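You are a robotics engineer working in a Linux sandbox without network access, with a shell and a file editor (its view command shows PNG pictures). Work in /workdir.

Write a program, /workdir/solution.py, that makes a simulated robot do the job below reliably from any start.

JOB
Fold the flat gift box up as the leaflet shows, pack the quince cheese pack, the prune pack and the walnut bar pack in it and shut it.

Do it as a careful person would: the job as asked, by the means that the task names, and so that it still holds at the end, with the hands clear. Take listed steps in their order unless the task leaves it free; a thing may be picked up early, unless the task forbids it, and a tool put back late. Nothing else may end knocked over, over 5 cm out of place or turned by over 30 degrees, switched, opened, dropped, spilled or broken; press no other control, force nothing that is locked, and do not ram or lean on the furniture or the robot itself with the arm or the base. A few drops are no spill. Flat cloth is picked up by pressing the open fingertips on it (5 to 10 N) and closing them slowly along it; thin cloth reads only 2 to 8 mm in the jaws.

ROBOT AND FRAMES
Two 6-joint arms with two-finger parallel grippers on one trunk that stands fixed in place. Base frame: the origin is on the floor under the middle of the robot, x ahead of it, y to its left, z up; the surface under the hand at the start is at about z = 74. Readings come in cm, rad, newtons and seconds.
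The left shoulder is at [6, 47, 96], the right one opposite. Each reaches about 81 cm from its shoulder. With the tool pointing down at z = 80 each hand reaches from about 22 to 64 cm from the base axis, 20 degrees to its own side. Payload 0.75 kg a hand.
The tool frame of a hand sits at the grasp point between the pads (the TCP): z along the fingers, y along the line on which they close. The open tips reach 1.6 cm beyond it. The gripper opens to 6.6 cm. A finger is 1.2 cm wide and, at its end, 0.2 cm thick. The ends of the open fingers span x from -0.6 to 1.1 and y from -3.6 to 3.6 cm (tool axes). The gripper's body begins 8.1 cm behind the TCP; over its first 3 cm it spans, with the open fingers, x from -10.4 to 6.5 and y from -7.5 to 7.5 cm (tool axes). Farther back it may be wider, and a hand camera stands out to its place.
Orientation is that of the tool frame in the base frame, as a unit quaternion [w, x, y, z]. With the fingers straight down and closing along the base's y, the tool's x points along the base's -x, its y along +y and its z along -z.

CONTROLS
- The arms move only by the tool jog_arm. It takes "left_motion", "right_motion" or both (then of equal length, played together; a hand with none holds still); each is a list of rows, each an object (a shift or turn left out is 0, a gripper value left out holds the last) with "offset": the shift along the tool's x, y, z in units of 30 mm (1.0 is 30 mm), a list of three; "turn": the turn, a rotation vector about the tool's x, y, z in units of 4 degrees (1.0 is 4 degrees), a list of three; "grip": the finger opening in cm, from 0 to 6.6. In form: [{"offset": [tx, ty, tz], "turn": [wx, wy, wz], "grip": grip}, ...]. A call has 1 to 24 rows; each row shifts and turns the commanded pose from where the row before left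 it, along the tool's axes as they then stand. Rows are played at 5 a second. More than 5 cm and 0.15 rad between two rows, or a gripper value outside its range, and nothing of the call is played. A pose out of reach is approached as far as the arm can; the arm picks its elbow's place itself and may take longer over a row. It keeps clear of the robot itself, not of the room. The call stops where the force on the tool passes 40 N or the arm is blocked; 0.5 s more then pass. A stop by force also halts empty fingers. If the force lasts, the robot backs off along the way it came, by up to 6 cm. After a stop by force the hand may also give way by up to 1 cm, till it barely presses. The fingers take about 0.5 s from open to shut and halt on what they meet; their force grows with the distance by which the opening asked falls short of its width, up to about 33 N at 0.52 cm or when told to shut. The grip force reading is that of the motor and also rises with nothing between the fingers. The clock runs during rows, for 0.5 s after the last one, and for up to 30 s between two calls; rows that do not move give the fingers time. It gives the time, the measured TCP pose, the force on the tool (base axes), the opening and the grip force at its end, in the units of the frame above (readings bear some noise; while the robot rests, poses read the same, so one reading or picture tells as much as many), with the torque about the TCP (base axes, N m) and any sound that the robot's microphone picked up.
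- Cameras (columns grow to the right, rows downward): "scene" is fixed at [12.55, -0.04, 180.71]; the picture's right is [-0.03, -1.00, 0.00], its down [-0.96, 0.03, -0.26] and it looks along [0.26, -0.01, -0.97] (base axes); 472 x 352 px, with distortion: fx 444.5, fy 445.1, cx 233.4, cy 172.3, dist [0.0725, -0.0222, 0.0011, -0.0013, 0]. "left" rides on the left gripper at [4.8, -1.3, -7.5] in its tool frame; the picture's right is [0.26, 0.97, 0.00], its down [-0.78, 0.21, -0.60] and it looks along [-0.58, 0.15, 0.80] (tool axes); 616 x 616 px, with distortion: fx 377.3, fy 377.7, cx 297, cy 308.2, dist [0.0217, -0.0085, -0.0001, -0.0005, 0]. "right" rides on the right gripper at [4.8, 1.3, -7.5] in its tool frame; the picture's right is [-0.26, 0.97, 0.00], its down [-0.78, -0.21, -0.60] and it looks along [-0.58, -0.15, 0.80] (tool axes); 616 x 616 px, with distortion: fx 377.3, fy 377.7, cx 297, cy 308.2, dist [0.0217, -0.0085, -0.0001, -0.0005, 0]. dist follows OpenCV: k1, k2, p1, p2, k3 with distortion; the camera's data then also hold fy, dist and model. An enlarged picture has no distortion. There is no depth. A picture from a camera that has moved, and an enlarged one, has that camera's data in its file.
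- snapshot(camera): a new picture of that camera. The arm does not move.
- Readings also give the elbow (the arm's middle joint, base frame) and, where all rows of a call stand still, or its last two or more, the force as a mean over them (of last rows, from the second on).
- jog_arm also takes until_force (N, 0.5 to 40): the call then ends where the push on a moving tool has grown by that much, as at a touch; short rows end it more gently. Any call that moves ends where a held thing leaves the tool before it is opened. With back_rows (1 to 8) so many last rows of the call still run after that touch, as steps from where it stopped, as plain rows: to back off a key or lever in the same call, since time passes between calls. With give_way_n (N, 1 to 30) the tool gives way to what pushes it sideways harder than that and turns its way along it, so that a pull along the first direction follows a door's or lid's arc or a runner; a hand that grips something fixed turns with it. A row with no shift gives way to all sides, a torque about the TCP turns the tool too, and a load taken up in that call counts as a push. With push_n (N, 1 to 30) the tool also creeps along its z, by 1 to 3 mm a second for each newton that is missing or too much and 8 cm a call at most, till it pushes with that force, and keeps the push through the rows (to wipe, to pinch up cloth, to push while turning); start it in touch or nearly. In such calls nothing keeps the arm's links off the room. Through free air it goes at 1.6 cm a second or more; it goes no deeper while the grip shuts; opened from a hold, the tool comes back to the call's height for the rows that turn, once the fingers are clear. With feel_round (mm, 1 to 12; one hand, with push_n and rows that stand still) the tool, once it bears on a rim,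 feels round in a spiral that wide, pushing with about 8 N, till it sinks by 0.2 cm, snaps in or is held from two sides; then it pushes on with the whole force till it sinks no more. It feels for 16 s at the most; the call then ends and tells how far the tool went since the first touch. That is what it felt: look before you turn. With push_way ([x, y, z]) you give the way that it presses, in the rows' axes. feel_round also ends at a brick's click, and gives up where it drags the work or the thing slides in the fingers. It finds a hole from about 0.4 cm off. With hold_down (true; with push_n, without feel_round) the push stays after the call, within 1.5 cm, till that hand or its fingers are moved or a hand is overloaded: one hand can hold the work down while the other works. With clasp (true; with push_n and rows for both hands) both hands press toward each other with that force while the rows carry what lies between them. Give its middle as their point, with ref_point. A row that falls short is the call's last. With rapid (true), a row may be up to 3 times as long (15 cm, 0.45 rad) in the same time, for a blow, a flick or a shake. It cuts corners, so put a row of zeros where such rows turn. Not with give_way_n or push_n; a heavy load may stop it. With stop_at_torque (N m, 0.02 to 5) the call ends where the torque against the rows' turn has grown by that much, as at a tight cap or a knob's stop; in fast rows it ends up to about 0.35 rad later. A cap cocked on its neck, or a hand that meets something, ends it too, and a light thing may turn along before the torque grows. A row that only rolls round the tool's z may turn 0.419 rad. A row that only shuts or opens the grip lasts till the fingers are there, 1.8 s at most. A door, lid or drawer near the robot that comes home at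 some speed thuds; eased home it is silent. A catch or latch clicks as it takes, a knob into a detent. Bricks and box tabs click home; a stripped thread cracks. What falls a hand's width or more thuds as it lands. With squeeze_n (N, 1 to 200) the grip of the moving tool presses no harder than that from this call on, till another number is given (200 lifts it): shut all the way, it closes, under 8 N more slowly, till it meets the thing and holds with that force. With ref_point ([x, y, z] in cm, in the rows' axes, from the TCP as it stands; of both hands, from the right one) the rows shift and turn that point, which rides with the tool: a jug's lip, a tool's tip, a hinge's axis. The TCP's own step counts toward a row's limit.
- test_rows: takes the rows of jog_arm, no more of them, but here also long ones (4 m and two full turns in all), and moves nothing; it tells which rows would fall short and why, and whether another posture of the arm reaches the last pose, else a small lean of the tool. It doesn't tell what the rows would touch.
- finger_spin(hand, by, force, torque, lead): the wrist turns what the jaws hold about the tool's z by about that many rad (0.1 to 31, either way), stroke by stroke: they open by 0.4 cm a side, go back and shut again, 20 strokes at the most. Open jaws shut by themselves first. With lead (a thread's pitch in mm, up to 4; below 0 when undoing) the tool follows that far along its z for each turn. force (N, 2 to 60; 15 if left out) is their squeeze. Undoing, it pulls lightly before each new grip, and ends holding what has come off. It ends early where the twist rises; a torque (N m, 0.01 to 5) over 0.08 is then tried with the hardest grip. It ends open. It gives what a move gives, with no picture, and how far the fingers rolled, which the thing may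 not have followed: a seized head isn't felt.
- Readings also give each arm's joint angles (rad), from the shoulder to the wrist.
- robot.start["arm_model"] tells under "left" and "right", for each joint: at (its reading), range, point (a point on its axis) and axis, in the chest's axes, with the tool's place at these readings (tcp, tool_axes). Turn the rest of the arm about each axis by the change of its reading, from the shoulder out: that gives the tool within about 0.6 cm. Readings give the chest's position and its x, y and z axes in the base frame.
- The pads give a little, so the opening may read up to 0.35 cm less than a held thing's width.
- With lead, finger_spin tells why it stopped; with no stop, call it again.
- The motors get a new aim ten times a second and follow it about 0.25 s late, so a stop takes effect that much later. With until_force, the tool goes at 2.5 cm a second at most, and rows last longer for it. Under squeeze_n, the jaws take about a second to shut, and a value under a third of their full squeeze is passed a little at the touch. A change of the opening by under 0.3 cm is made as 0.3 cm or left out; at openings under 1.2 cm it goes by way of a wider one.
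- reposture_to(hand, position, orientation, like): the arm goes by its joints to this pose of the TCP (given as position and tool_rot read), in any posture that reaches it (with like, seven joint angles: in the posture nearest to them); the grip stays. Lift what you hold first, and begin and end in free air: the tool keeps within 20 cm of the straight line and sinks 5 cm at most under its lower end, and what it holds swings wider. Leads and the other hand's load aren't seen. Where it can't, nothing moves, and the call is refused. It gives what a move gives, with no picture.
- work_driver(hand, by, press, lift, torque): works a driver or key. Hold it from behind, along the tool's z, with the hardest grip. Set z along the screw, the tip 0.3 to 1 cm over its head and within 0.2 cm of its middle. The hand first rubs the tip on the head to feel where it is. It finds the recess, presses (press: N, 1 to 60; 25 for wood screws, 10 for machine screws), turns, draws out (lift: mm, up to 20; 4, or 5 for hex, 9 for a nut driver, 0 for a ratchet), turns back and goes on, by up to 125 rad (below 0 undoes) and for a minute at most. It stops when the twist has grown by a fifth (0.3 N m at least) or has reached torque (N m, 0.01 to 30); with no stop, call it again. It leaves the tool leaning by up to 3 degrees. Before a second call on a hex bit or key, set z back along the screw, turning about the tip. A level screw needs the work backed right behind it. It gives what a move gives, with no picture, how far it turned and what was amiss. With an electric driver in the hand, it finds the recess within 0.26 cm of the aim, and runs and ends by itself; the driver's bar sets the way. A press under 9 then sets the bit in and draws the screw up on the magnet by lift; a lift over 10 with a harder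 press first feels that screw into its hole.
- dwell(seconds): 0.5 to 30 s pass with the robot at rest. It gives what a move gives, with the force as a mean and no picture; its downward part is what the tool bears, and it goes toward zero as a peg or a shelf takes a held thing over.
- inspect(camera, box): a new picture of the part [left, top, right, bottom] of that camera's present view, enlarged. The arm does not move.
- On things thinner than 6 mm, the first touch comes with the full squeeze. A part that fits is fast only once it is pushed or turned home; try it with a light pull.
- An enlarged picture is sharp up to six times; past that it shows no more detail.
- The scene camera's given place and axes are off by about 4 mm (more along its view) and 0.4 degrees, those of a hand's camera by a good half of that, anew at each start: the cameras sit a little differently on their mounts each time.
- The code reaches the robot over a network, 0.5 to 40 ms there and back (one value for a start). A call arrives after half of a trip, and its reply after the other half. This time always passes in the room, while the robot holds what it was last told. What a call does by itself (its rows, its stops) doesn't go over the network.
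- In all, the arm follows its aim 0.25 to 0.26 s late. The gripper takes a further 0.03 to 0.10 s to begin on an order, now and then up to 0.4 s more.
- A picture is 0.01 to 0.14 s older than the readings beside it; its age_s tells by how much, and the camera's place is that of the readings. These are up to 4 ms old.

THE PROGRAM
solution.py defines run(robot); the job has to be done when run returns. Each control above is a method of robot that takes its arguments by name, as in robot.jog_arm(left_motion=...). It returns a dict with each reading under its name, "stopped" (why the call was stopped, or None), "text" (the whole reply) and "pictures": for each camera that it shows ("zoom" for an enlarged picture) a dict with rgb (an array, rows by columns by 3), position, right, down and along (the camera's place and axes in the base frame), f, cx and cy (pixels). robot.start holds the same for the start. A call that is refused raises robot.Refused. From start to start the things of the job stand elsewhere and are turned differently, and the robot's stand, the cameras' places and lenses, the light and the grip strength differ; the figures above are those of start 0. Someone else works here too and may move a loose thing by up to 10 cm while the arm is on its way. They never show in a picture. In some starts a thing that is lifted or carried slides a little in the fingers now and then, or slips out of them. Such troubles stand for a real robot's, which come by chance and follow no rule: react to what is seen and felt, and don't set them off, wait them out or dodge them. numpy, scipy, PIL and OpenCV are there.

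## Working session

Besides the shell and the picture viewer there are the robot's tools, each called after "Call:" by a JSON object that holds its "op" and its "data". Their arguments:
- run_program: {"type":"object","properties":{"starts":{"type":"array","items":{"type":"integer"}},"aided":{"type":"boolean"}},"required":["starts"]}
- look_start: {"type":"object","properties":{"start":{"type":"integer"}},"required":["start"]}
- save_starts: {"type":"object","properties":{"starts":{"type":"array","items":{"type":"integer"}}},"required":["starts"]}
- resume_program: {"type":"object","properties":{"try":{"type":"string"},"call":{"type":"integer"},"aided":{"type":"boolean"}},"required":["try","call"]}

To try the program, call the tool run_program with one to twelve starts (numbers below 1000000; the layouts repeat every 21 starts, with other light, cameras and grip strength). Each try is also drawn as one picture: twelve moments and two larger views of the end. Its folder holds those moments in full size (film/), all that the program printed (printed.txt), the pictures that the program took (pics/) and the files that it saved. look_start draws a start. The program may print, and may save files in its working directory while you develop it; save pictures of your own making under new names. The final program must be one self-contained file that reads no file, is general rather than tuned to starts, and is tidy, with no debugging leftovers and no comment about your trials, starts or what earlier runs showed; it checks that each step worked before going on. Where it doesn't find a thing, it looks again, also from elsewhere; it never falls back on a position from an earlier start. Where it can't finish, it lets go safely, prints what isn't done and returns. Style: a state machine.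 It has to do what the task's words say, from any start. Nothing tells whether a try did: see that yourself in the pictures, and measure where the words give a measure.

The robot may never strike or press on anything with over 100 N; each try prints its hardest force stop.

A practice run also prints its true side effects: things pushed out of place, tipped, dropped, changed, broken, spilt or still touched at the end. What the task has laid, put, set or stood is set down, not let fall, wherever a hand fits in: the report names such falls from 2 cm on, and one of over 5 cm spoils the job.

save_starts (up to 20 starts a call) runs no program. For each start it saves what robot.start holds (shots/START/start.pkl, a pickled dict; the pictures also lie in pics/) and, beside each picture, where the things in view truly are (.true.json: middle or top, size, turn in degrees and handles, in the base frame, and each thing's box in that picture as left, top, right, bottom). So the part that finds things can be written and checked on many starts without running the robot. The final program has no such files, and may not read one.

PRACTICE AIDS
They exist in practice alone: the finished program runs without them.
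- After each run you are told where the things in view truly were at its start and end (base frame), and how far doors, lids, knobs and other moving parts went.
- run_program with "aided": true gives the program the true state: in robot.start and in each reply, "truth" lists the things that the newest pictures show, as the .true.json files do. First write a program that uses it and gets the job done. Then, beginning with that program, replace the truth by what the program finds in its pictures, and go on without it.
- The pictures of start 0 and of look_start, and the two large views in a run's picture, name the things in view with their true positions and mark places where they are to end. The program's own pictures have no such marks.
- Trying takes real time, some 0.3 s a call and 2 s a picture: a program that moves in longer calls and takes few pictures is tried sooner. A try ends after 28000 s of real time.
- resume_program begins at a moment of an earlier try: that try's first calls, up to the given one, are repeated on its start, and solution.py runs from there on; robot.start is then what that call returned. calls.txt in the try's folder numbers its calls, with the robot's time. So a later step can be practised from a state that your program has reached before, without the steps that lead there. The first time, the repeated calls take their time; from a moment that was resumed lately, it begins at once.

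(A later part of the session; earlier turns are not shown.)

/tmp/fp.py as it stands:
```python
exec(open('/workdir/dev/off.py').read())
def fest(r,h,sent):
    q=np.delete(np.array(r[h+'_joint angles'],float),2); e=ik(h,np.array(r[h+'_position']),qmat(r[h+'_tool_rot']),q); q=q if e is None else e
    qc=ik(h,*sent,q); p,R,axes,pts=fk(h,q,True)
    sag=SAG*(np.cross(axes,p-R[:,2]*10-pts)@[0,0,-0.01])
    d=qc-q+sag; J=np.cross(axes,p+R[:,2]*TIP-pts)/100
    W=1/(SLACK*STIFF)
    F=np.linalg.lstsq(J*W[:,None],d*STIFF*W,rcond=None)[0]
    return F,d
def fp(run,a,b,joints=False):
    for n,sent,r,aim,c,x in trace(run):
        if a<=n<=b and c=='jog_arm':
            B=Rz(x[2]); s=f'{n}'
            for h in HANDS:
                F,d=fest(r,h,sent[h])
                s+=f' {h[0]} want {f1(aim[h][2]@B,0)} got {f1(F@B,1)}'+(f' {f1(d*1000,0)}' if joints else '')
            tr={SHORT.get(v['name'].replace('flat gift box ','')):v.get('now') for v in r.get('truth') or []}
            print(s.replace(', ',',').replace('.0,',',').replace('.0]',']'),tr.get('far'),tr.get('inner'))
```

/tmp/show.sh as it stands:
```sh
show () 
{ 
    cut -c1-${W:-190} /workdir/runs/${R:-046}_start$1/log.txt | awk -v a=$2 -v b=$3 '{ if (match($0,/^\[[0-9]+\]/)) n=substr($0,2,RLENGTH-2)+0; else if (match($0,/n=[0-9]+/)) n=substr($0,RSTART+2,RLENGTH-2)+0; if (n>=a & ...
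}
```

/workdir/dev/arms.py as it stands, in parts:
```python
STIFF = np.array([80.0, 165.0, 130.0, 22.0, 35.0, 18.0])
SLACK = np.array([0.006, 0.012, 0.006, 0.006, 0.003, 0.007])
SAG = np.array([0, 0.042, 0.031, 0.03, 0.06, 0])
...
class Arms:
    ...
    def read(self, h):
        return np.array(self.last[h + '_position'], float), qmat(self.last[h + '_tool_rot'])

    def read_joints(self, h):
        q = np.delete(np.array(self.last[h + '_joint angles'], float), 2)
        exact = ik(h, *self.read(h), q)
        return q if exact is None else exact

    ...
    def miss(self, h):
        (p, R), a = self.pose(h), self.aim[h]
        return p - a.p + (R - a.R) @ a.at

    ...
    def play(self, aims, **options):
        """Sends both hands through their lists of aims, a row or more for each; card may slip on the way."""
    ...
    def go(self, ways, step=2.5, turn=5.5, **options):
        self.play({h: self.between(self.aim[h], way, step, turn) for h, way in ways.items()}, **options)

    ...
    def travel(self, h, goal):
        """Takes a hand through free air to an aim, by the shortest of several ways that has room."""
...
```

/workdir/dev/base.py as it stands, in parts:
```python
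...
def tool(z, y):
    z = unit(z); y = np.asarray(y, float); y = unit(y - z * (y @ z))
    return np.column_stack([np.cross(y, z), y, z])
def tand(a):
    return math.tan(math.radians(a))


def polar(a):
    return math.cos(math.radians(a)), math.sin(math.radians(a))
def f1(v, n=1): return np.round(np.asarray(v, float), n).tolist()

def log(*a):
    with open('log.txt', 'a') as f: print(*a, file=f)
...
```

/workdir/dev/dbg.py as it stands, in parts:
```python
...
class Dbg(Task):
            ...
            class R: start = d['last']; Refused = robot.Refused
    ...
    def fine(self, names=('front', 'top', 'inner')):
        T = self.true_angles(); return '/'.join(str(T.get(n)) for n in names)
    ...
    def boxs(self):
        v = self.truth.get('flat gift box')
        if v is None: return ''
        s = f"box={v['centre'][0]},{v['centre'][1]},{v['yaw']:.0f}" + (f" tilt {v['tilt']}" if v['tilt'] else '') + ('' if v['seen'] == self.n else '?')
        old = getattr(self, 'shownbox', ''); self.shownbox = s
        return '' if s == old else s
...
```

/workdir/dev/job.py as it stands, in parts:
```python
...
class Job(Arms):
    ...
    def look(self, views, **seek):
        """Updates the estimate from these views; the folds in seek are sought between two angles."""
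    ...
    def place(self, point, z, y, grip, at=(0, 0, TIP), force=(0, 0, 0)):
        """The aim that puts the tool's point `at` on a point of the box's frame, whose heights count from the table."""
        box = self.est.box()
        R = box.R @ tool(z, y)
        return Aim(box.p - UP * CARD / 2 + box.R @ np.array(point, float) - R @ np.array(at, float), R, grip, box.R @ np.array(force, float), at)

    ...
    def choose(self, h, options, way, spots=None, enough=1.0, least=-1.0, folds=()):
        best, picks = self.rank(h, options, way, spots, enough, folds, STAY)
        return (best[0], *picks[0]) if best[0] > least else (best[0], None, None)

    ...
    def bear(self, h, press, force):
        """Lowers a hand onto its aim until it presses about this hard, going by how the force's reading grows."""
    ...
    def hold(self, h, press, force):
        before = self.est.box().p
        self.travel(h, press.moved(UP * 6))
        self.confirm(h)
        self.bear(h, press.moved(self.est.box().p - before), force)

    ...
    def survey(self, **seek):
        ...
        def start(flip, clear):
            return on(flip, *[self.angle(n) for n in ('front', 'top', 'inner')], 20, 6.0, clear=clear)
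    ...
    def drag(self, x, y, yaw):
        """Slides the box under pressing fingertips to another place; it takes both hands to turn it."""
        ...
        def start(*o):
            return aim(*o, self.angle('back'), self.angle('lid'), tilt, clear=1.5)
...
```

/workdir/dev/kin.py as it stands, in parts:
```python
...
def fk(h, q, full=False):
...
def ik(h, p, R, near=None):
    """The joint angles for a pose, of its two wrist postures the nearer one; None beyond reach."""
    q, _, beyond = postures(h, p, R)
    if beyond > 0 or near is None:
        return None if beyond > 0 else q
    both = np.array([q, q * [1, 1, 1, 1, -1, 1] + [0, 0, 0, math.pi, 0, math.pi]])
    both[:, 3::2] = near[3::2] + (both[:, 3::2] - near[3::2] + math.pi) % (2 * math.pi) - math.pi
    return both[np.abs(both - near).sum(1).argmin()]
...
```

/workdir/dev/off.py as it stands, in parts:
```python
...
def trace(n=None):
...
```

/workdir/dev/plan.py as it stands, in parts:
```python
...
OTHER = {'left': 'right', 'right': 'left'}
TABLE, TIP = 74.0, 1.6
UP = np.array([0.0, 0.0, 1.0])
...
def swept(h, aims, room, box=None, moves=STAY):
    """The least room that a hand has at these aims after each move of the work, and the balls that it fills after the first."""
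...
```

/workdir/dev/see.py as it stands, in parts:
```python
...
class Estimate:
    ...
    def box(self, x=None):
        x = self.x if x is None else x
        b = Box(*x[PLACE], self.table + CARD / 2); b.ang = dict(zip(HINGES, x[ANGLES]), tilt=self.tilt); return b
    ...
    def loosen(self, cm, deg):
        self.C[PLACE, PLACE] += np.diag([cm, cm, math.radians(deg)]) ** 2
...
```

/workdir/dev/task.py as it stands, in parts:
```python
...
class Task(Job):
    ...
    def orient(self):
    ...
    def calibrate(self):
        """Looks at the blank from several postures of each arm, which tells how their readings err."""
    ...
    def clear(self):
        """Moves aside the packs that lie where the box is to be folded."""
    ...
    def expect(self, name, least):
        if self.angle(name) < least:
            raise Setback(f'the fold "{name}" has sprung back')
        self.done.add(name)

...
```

```bash
cd /workdir; python3 - <<'EOF'
s=open('/tmp/fp.py').read()
s=s.replace("for n,sent,r,aim,c,x in trace(run):","T=trace(run)\n    for (n,_,r,aim,c,x),(_,sent,*_) in zip(T,T[1:]):")
open('/tmp/fp.py','w').write(s)
EOF
python3 -c "
exec(open('/tmp/fp.py').read()); fp('047_start9',93,131); print(); fp('047_start4',95,112); print(); fp('047_start7',172,200)"
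```

```text
93 l want [0,0,0] got [-0.1,0.2,3.8] r want [0,0,0] got [1.6,4.6,-7.5] 0.2 0.0
94 l want [0,0,0] got [-0,0.2,3.5] r want [0,0,-4] got [1.8,4.1,-9.3] 0.2 0.0
95 l want [0,0,0] got [-0,0.2,3.5] r want [0,0,-7] got [2,4,-11.9] 0.2 0.0
96 l want [0,0,0] got [-0.7,0.6,3.2] r want [0,0,-7] got [1.9,3.5,-11.4] 0.2 0.0
98 l want [0,0,-3] got [-0.5,-0.9,-4.1] r want [0,0,-7] got [1.9,3.6,-11.5] 0.2 0.0
99 l want [-5,0,-3] got [-4.7,0.1,-2.9] r want [4,-0,-7] got [5,4.3,-12.2] 0.2 0.0
100 l want [-9,0,-3] got [-7.1,-1.1,-5.5] r want [6,-0,-7] got [7.5,3.5,-11.7] 0.3 0.0
102 l want [-9,0,0] got [-6.8,-1.2,-1.6] r want [6,-0,-7] got [7.1,3.2,-11.3] 0.3 0.0
103 l want [-9,0,0] got [-7.2,-0.7,-0.8] r want [6,-0,-7] got [7.1,3.3,-11.5] 0.3 0.0
104 l want [-9,-0,0] got [-6.1,-1.8,-3.1] r want [6,-0,-7] got [7.2,3.7,-12] 0.4 0.0
105 l want [-9,0,0] got [-6.4,-1.4,-2.2] r want [6,0,-7] got [7.3,3.8,-12.1] 0.4 0.0
106 l want [-9,-0,0] got [-6.4,-1.4,-2.1] r want [6,0,-7] got [6.8,2.4,-10.5] 0.5 0.0
107 l want [-9,0,0] got [-6,-1.5,-2.3] r want [6,-0,-7] got [6.9,2.5,-10.6] 0.6 0.0
108 l want [-9,0,0] got [-5.8,-1.8,-3.3] r want [6,0,-7] got [6.9,2.5,-10.7] 0.6 0.0
109 l want [-9,0,0] got [-1,-1.1,-2.9] r want [6,-0,-7] got [6.7,2.3,-10.6] -0.0 0.0
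110 l want [-9,0,0] got [-1.4,-0.1,-1] r want [7,-0,-7] got [6.7,2.3,-10.5] -0.0 0.0
111 l want [0,0,0] got [0.4,0.3,2.2] r want [0,0,-7] got [0.1,1.1,-9.2] -0.0 0.0
112 l want [0,0,0] got [-0.6,-0.2,0.7] r want [0,0,-7] got [0.1,1,-9] -0.0 0.0
114 l want [0,0,-3] got [-0.1,-0,-2.4] r want [0,0,-7] got [0.1,1.2,-9.2] -0.0 0.0
115 l want [-5,0,-3] got [-4.1,-1.1,-3.9] r want [4,-0,-7] got [3.1,0.9,-8.7] -0.0 0.0
116 l want [-8,-0,-3] got [-7.7,-0.7,-4.4] r want [6,0,-7] got [5.7,0.7,-8.5] -0.0 0.0
117 l want [-9,0,0] got [-7,-1.3,-2.6] r want [7,0,-7] got [6.3,0.9,-8.9] 5.9 0.0
118 l want [0,0,0] got [-1.3,2.3,8.5] r want [0,0,-7] got [1,1.3,-9.7] 0.9 0.0
119 l want [0,0,0] got [0.2,-0.9,-1.1] r want [0,0,-7] got [1,1.3,-9.7] 0.9 0.0
121 l want [0,0,-3] got [-0.7,-0.2,-3.2] r want [0,0,-7] got [1,1.3,-9.6] 0.9 0.0
122 l want [-3,0,-3] got [-2.2,-1.4,-5.7] r want [2,-0,-7] got [2.8,1.2,-9.5] 0.9 0.0
123 l want [-5,-0,-3] got [-5,-0.1,-2.7] r want [4,0,-7] got [3.7,1,-9] 0.9 0.0
124 l want [-5,-0,1] got [-4.3,-0.6,-1.9] r want [4,0,-7] got [4.7,2.3,-10.7] 6.6 0.0
125 l want [0,0,0] got [-1.6,3,9.9] r want [0,0,-7] got [1.1,1.7,-10.1] 0.3 0.0
126 l want [0,0,0] got [-0.5,-0.1,0.5] r want [0,0,-7] got [0.5,0.4,-8.5] 0.3 0.0
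128 l want [0,0,0] got [0,-1.2,-3.7] r want [0,0,-7] got [0.4,0.3,-8.4] 0.3 0.0
129 l want [-5,-0,0] got [-4.6,0.1,0.1] r want [4,0,-7] got [4.5,2.1,-10.5] 0.3 0.0
130 l want [-8,0,0] got [-7.3,-0.7,-1.9] r want [6,-0,-7] got [6.5,1.7,-9.7] 0.2 0.0
131 l want [-9,0,0] got [-0.8,-0.6,-0.7] r want [7,-0,-7] got [5.3,0.4,-8.5] -0.0 0.0

95 l want [0,0,0] got [0.1,0,0.4] r want [0,0,0] got [0.7,2,-2] 0.2 -0.0
96 l want [0,0,0] got [0.1,0,0.4] r want [0,0,-4] got [1.8,2.7,-7.4] 0.2 -0.0
97 l want [0,0,0] got [-0.6,1.4,5.5] r want [0,0,-4] got [2.5,4.3,-10.1] 0.2 -0.0
99 l want [0,0,-3] got [-0.6,-0.4,-2.8] r want [0,0,-4] got [2,2.9,-8.5] 0.2 -0.0
100 l want [-5,-0,-3] got [-5,-1,-4.1] r want [4,0,-4] got [4,1.2,-6.8] 0.1 -0.0
101 l want [-8,-0,-3] got [-7,-2.2,-6.6] r want [6,0,-4] got [6.5,1.1,-6.8] 0.2 -0.0
103 l want [-8,-0,0] got [-6,-2.2,-4.6] r want [6,0,-4] got [6,1,-6.7] 0.2 -0.0
104 l want [-9,-0,0] got [-6.5,-1.5,-3.3] r want [6,0,-4] got [5.3,1.1,-6.6] 0.2 -0.0
105 l want [-9,-0,0] got [-5.4,-2.5,-5.1] r want [6,-0,-4] got [5.3,1.2,-6.6] 0.2 -0.0
106 l want [-9,-0,0] got [-4.8,-2.9,-5.8] r want [6,-0,-4] got [5.4,1.4,-7] 0.2 -0.0
107 l want [-9,0,0] got [-4.5,-2.7,-5.4] r want [6,0,-4] got [5.4,1.5,-7.1] 0.1 -0.0
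108 l want [-9,0,0] got [-4.5,-2.3,-4.6] r want [6,0,-4] got [5.5,1.6,-7.3] 0.1 -0.0
109 l want [-9,0,0] got [-4.2,-2.4,-5.1] r want [6,-0,-4] got [5.4,1.4,-7] 0.1 -0.0
110 l want [-9,0,0] got [-4.3,-1.9,-4.1] r want [6,-0,-4] got [5.4,1.3,-6.9] 0.2 -0.0
111 l want [-9,0,0] got [-4.3,-1.7,-3.7] r want [7,0,-4] got [5.1,1.3,-6.7] 1.4 -0.0
112 l want [0,0,0] got [-0.1,0.4,2.5] r want [0,0,-4] got [-0.1,1.8,-7.3] 1.4 -0.0

172 l want [0,0,0] got [0.7,-0.5,-1.1] r want [0,0,0] got [-0.6,0,-2.1] 0.1 None
173 l want [0,0,-4] got [1.1,-1.2,-4.2] r want [0,0,0] got [-0.7,0,-1.9] 0.1 None
174 l want [0,0,-4] got [0.7,-0.7,-3.5] r want [0,0,0] got [0.7,2.4,-2.2] 0.1 -0.0
176 l want [0,0,-4] got [0.7,-0.7,-3.5] r want [0,0,-3] got [0.8,3.3,-5.3] 0.1 -0.0
177 l want [0,-4,-4] got [-0.1,-2.8,-1.3] r want [0,5,-3] got [0.6,7,-7.6] 0.1 -0.0
178 l want [0,-6,-4] got [-2,-2.1,1.6] r want [-0,8,-3] got [0.9,10.6,-8.8] 0.1 0.0
180 l want [0,-6,-4] got [-1.9,-1.6,1.6] r want [-0,8,0] got [0.2,8.6,-5.1] 0.1 0.1
181 l want [0,-6,-4] got [-2.1,-1.2,2] r want [0,9,0] got [0.6,8.3,-5.1] 0.1 0.3
182 l want [-0,-6,-4] got [-1.7,-1.4,1.3] r want [-0,9,0] got [0.1,7.1,-3.8] 0.1 0.4
183 l want [-0,-6,-4] got [-1.9,-1,1.8] r want [0,9,0] got [0.3,6.5,-3.6] 0.1 0.4
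184 l want [-0,-6,-4] got [-1.7,-1.2,1.3] r want [0,9,0] got [0.1,6.1,-3.3] 0.1 0.9
185 l want [0,-6,-4] got [-1.6,-1.3,1.1] r want [-0,9,0] got [0.3,6.3,-3.9] 0.1 1.6
186 l want [-0,-6,-4] got [-1.8,-1,1.5] r want [0,9,0] got [0.2,5.9,-3.3] 0.1 1.8
187 l want [-0,-6,-4] got [-1.7,-1,1.5] r want [-0,9,0] got [-0.1,5.6,-2.8] 0.1 2.1
188 l want [0,-7,-4] got [-1.6,-1.2,1.3] r want [-0,9,0] got [-0,5.7,-2.9] 0.1 2.6
189 l want [0,-7,-4] got [-1.5,-1.3,1.1] r want [0,9,0] got [-0.2,5.5,-3.3] 0.1 3.2
190 l want [-0,-7,-4] got [-1.7,-1,2.3] r want [0,9,-0] got [-0.4,5.2,-2.6] 0.1 3.5
191 l want [-0,-7,-4] got [-1.5,-1.3,1.8] r want [0,9,-0] got [-0.6,4.9,-1.7] 0.1 4.1
192 l want [0,0,-4] got [0.9,1.4,-4.1] r want [0,0,0] got [0.6,0.2,-0.9] 0.1 0.7
193 l want [0,0,-4] got [1.2,1,-4.6] r want [0,0,0] got [0.6,2.2,-3.3] 0.1 0.7
195 l want [0,0,-4] got [0.9,1.3,-4.1] r want [0,0,-3] got [2,4.2,-7.3] 0.1 0.7
196 l want [-0,-4,-4] got [0.2,-1.1,-3.8] r want [0,5,-3] got [0.4,6.2,-6.3] 0.1 0.7
197 l want [-0,-6,-4] got [-0.2,-3.2,-4.2] r want [0,9,-3] got [0.6,9.7,-7.1] 0.1 0.6
198 l want [0,-7,-4] got [-0.9,-2.5,-2.3] r want [-0,9,-0] got [-0.9,4.6,0.4] 0.1 6.7
199 l want [0,0,-4] got [0.6,2.2,-3.3] r want [0,0,0] got [0.2,-0.4,-0.1] 0.1 0.9
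200 l want [0,0,-4] got [0.6,2.2,-3.3] r want [0,0,0] got [-0.8,0.2,0.8] 0.1 0.9
```

```bash
cd /workdir; . /tmp/show.sh; R=047 show 9 99 111; R=047 show 7 88 101;  R=047 show 11 94 108; R=047 show 7 177 192
```

```text
[100] in l:[13.4,0.3,0.0] e=[-0.3,0.3,-0.1] F=[18,-6,-2] g=6.6  box=34.5,7.7,-1
[102]   0.0 0.3 l:[13.4,0.4,0.1] e=[-0.4,0.4,-0.0] F=[20,-8,-4] g=6.6  
[103]   0.5 0.3 l:[13.3,0.4,0.1] e=[-0.4,0.4,-0.1] F=[20,-9,-4] g=6.6  
[104]   1.5 0.4 l:[13.2,0.6,0.0] e=[-0.5,0.6,-0.2] F=[11,1,-4] g=6.6  box=34.3,7.8,-1
[105]   2.8 0.4 l:[13.2,0.7,0.1] e=[-0.5,0.7,-0.3] F=[12,0,-5] g=6.6  
[106]   4.4 0.5 l:[13.2,0.7,0.1] e=[-0.5,0.7,-0.4] F=[16,-4,-5] g=6.6  box=34.3,7.8,0
[107]   6.1 0.6 l:[13.1,0.7,0.1] e=[-0.6,0.7,-0.5] F=[12,-1,-5] g=6.6 far=1 box=34.2,7.9,0
[108]   8.0 0.6 l:[13.1,0.7,0.2] e=[-0.6,0.7,-0.6] F=[14,-2,-5] g=6.6  
[109]   10.1 -0.0 l:[10.7,-1.0,0.4] e=[-3.0,-1.0,-0.6] F=[7,-7,-4] g=6.6 far=0 
[110]   12.3 -0.0 l:[10.5,-1.1,0.3] e=[-3.1,-1.1,-0.9] F=[11,-10,-4] g=6.6  
T far lean 10 flip -1 tilt 5 push 8.5+0 down -3: -0.0 e0=[-0.3,0.3,-0.1] F0=[18.0,-6.0,-2.0] e=[-3.1,-1.1,-0.9] F=[11.0,-10.0,-4.0] 
[90] in l:[13.6,0.4,-0.1] e=[-0.2,0.4,-0.2] F=[21,-8,-2] g=6.6  box=33.9,7.9,-1
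[92]   0.0 0.1 l:[13.5,0.6,-0.1] e=[-0.2,0.6,-0.2] F=[14,-2,-6] g=6.6  
[93]   0.5 0.2 l:[13.5,0.6,-0.1] e=[-0.3,0.6,-0.3] F=[17,-4,-6] g=6.6  box=33.9,8.0,-1
[94]   1.5 1.5 l:[13.5,0.6,0.0] e=[-0.2,0.6,-0.2] F=[24,-11,-7] g=6.6 far=2 
[95]   2.8 2.4 l:[13.5,0.6,0.1] e=[-0.2,0.6,-0.3] F=[24,-10,-7] g=6.6  box=33.8,8.0,-1
[96]   4.4 3.1 l:[13.4,0.7,0.2] e=[-0.3,0.7,-0.3] F=[17,-4,-6] g=6.6 far=3 
[97]   6.1 5.0 l:[13.4,0.7,0.3] e=[-0.3,0.7,-0.3] F=[20,-7,-7] g=6.6 far=5 
[98]   8.0 6.6 l:[13.4,0.7,0.5] e=[-0.2,0.7,-0.3] F=[22,-7,-6] g=6.6 far=7 
[99]   10.1 8.7 l:[13.4,0.7,0.7] e=[-0.2,0.7,-0.3] F=[24,-10,-6] g=6.6 far=9 
[100]   12.3 9.5 l:[13.3,0.8,0.7] e=[-0.3,0.8,-0.4] F=[20,-5,-7] g=6.6 far=10 
T far lean 10 flip -1 tilt 5 push 8.5+0 down -3: 9.5 e0=[-0.2,0.4,-0.2] F0=[21.0,-8.0,-2.0] e=[-0.3,0.8,-0.4] F=[20.0,-5.0,-7.0] 
[96] in l:[13.2,0.2,0.1] e=[-0.5,0.2,-0.0] F=[17,-6,1] g=6.61  box=34.1,7.8,-3
[98]   0.0 0.3 l:[13.1,0.2,0.1] e=[-0.7,0.2,-0.0] F=[14,-5,-4] g=6.61  box=33.9,7.8,-3
[99]   0.5 0.3 l:[13.0,0.2,0.1] e=[-0.7,0.2,-0.1] F=[19,-9,-4] g=6.61  
[100]   1.5 0.3 l:[13.0,0.2,0.1] e=[-0.8,0.2,-0.2] F=[19,-10,-4] g=6.61  box=33.8,7.8,-3
[101]   2.8 0.3 l:[12.9,0.2,0.1] e=[-0.8,0.2,-0.3] F=[19,-9,-4] g=6.61  
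[102]   4.4 0.3 l:[12.8,0.3,0.1] e=[-0.9,0.3,-0.4] F=[19,-8,-5] g=6.61  box=33.7,7.8,-3
[103]   6.1 0.3 l:[12.7,0.4,0.1] e=[-1.0,0.4,-0.5] F=[14,-4,-5] g=6.61  box=33.6,7.8,-3
[104]   8.0 0.3 l:[12.5,0.4,0.1] e=[-1.1,0.4,-0.7] F=[14,-4,-6] g=6.61  box=33.4,7.9,-3
[105]   10.1 0.4 l:[12.4,0.4,0.1] e=[-1.2,0.4,-0.9] F=[15,-6,-6] g=6.61  box=33.3,7.9,-3
[106]   12.3 2.3 l:[12.4,0.4,0.3] e=[-1.2,0.4,-0.9] F=[18,-8,-8] g=6.61 far=2 box=33.2,7.8,-3
T far lean 10 flip -1 tilt 5 push 8.5+0 down -3: 2.3 e0=[-0.5,0.2,-0.0] F0=[17.0,-6.0,1.0] e=[-1.2,0.4,-0.9] F=[18.0,-8.0,-8.0] 
[178] in r:[0.1,-19.7,-0.0] e=[0.1,-0.0,-0.1] F=[-3,-15,7] g=6.6  box=31.6,9.1,11
[180]   0.0 0.1/0.2/0.1 r:[0.1,-19.4,0.0] e=[0.1,0.3,-0.0] F=[-3,-14,2] g=6.6  box=31.5,9.4,11
[181]   0.5 0.5/0.4/0.3 r:[0.0,-19.1,0.1] e=[0.0,0.6,0.0] F=[-3,-13,0] g=6.6  box=31.4,9.7,10
[182]   1.5 0.5/0.6/0.4 r:[-0.0,-19.1,0.1] e=[-0.0,0.7,-0.0] F=[0,-8,-2] g=6.6 top=1 box=31.4,9.8,10
[183]   2.8 0.6/0.7/0.4 r:[-0.1,-19.0,0.2] e=[-0.1,0.7,-0.1] F=[1,-5,-6] g=6.6 front=1 box=31.3,9.9,10
[184]   4.4 2.6/1.2/0.9 r:[0.0,-18.9,0.6] e=[0.0,0.8,0.2] F=[4,-4,-7] g=6.6 front=3 inner=1 box=31.4,10.0,11
[185]   6.1 3.4/1.9/1.6 r:[0.0,-18.8,0.9] e=[0.0,0.9,0.4] F=[3,-4,-7] g=6.6 inner=2 top=2 
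[186]   8.0 3.8/2.1/1.8 r:[-0.0,-18.7,1.1] e=[-0.0,0.9,0.3] F=[1,-6,-7] g=6.6 front=4 box=31.3,10.0,10
[187]   10.1 4.1/2.5/2.1 r:[-0.0,-18.7,1.2] e=[-0.0,0.9,0.3] F=[3,-4,-6] g=6.6  box=31.3,10.1,10
[188]   12.3 4.5/3.0/2.6 r:[-0.0,-18.6,1.3] e=[-0.0,1.0,0.2] F=[4,-4,-5] g=6.6 inner=3 top=3 
[189]   14.7 5.5/3.7/3.2 r:[0.1,-18.5,1.6] e=[0.1,1.1,0.4] F=[4,-2,-7] g=6.6 front=6 top=4 box=31.3,10.2,11
[190]   17.2 6.0/4.0/3.5 r:[0.1,-18.5,1.8] e=[0.1,1.0,0.3] F=[1,-6,-6] g=6.6 inner=4 
[191]   19.8 6.8/4.7/4.1 r:[-0.0,-18.4,2.0] e=[-0.0,1.1,0.4] F=[1,-6,-6] g=6.6 front=7 top=5 box=31.3,10.2,10
T front lean 0 flip -1 tilt 25 push 8.5+0 down -3: 6.8/4.7/4.1 e0=[0.1,-0.0,-0.1] F0=[-3.0,-15.0,7.0] e=[-0.0,1.1,0.4] F=[1.0,-6.0,-6.0] 
```

```bash
cd /workdir/dev; cat /tmp/ed.py; cat > e3.py <<'EOF'
class Exp(Dbg):
    twist = 0
    def edge_aim(self, edge, lean, flip, tilt, angle, push=0.0, lift=0.0, out=0.0, high=0.0):
        crease, outward, length, along = edge
        c, s = polar(angle)
        radial, tangent = c * outward + s * UP, c * UP - s * outward
        z = -UP - outward * tand(tilt) - along * tand(lean)
        y = flip * (outward + along * tand(self.twist) * np.sign(lean))
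        low = -np.sign(tool(z, y)[2, 0]) * 0.6 * min(1, abs(lean) / 5)
        point = crease + (length + out) * radial + UP * (0.05 + high)
        return self.place(point, z, y, 6.6, (low, flip * 3.3, TIP), lift * tangent - push * radial)
    def braced(self, h, force):
        a = self.holding[OTHER[h]]
        return a.moved(0, force=a.force - 0.4 * force * [1, 1, 0])
    def felt(self, h):
        q = self.read_joints(h); qc = ik(h, *self.sent[h], q); p, R, axes, pts = fk(h, q, True)
        sag = SAG * (np.cross(axes, p - R[:, 2] * 10 - pts) @ [0, 0, -0.01])
        J = np.cross(axes, p + R[:, 2] * TIP - pts) / 100
        return np.linalg.lstsq(J / (SLACK * STIFF)[:, None], (qc - q + sag) / SLACK, rcond=None)[0] @ self.est.box().R
    def trial(self, h, edge, names, tag, lean, flip, tilt, twist, push, down=-3, top=15, end=None, lift=3.5):
        g = OTHER[h]; self.twist = twist
        def aim(*args, **kw):
            return self.edge_aim(edge, lean, flip, tilt, *args, **kw)
        key = f'{tag} lean {lean} tilt {tilt} twist {twist} push {push} down {down} top {top}'
        if swept(h, [aim(0, out=1.5), aim(0, out=1.2, high=3)], self.room)[0][0] < 0: return log('T', key, ': NOROOM')
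        try:
            self.travel(h, aim(0, out=0.9, high=2))
            self.look([h]); p0 = np.array(self.truth['flat gift box']['centre'][:2])
            self.go({h: [aim(0, out=0.7, high=0.5), aim(0, lift=down, out=0.7)]})
            z0 = self.miss(h)[2]
            for part in (0.55, 1):
                a = aim(0, push * part, down)
                self.go({h: [a], g: [self.braced(h, a.force)]})
            e0, f0 = self.miss(h) @ self.est.box().R, self.felt(h)
            angles = [a for a in 60 * np.linspace(0, 1, 24) ** 1.5 if a <= top]
            way = [aim(a, np.interp(a, [8, 35], [push, end or push]), lift * min(1, a * edge[2] / 110)) for a in angles]
            self.play({h: way, g: [self.braced(h, a.force) for a in way]})
            moved = np.linalg.norm(np.array(self.truth['flat gift box']['centre'][:2]) - p0)
            log(f'T {key} : {self.fine(names)} z0={z0:.2f} e0={f1(e0)} F0={f1(f0,0)} e={f1(self.miss(h) @ self.est.box().R)} F={f1(self.felt(h),0)} H={f1(self.felt(g),0)} moved={moved:.1f}'.replace(', ', ','), self.boxs())
            self.go({h: [aim(top * .6, out=0.3), aim(top * .3, out=1.2), aim(top * .3, out=1.2, high=3)], g: [self.holding[g]]})
            self.est.loosen(0.2, 0.6)
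        except Setback as s:
            log('T', key, ': SETBACK', str(s)[:60])
            self.go({h: [self.aim[h].moved(UP * 3)]})
            self.bear(g, self.holding[g].moved(0), 22)
def run(robot):
    b = Exp(robot); rng = np.random.default_rng(int(abs(robot.start['left_position'][0]) * 100))
    b.orient(); b.calibrate(); b.clear()
    b.drag(33.5, 7, 0.03); b.drag(33.5, 7, 0.03)
    far = [(10, -1, 5, 0, 8.5), (10, -1, 5, 0, 5), (12, -1, 10, 0, 5), (15, -1, 6, 12, 5), (15, -1, 6, 12, 8), (4, -1, 9, 0, 5), (15, -1, 6, 12, 5, -7)]
    front = [(0, -1, 25, 0, 8), (0, -1, 25, 0, 5), (0, -1, 12, 0, 5), (10, -1, 15, 10, 5), (10, -1, 15, 10, 8)]
    for name, h, edge, names, spots, opts, top, full in (('far', 'left', (np.array([8.65, 0, 0]), X, 5.07, Y), ('far',), [(-2, -2), (-4, -2)], far, 15, far[3]), ('front', 'right', (np.array([0, -14.93, 0]), -Y, 4.79, X), ('front', 'top', 'inner'), [(0, 3), (0, 5)], front, 20, front[3])):
        _, _, press = b.choose(h, [()], lambda: [b.edge_aim(edge, *opts[0][:3], 0)], lambda: spots, least=-5)
        b.hold(OTHER[h], press, 22)
        for _ in range(2):
            for i in rng.permutation(len(opts)):
                b.trial(h, edge, names, name, *opts[i], top=top)
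        b.trial(h, edge, names, name, *full, top=60, end=8)
        b.est.expect(10, **{names[-1]: 22})
        b.survey()
    log('END')
EOF
./mk e3.py
```

```text
def sub(s,a,b,n=1):
    assert a in s, a
    return s.replace(a,b,n)
def between(s,a,b,new):
    i=s.index(a); j=s.index(b,i); return s[:i]+new+s[j:]
```

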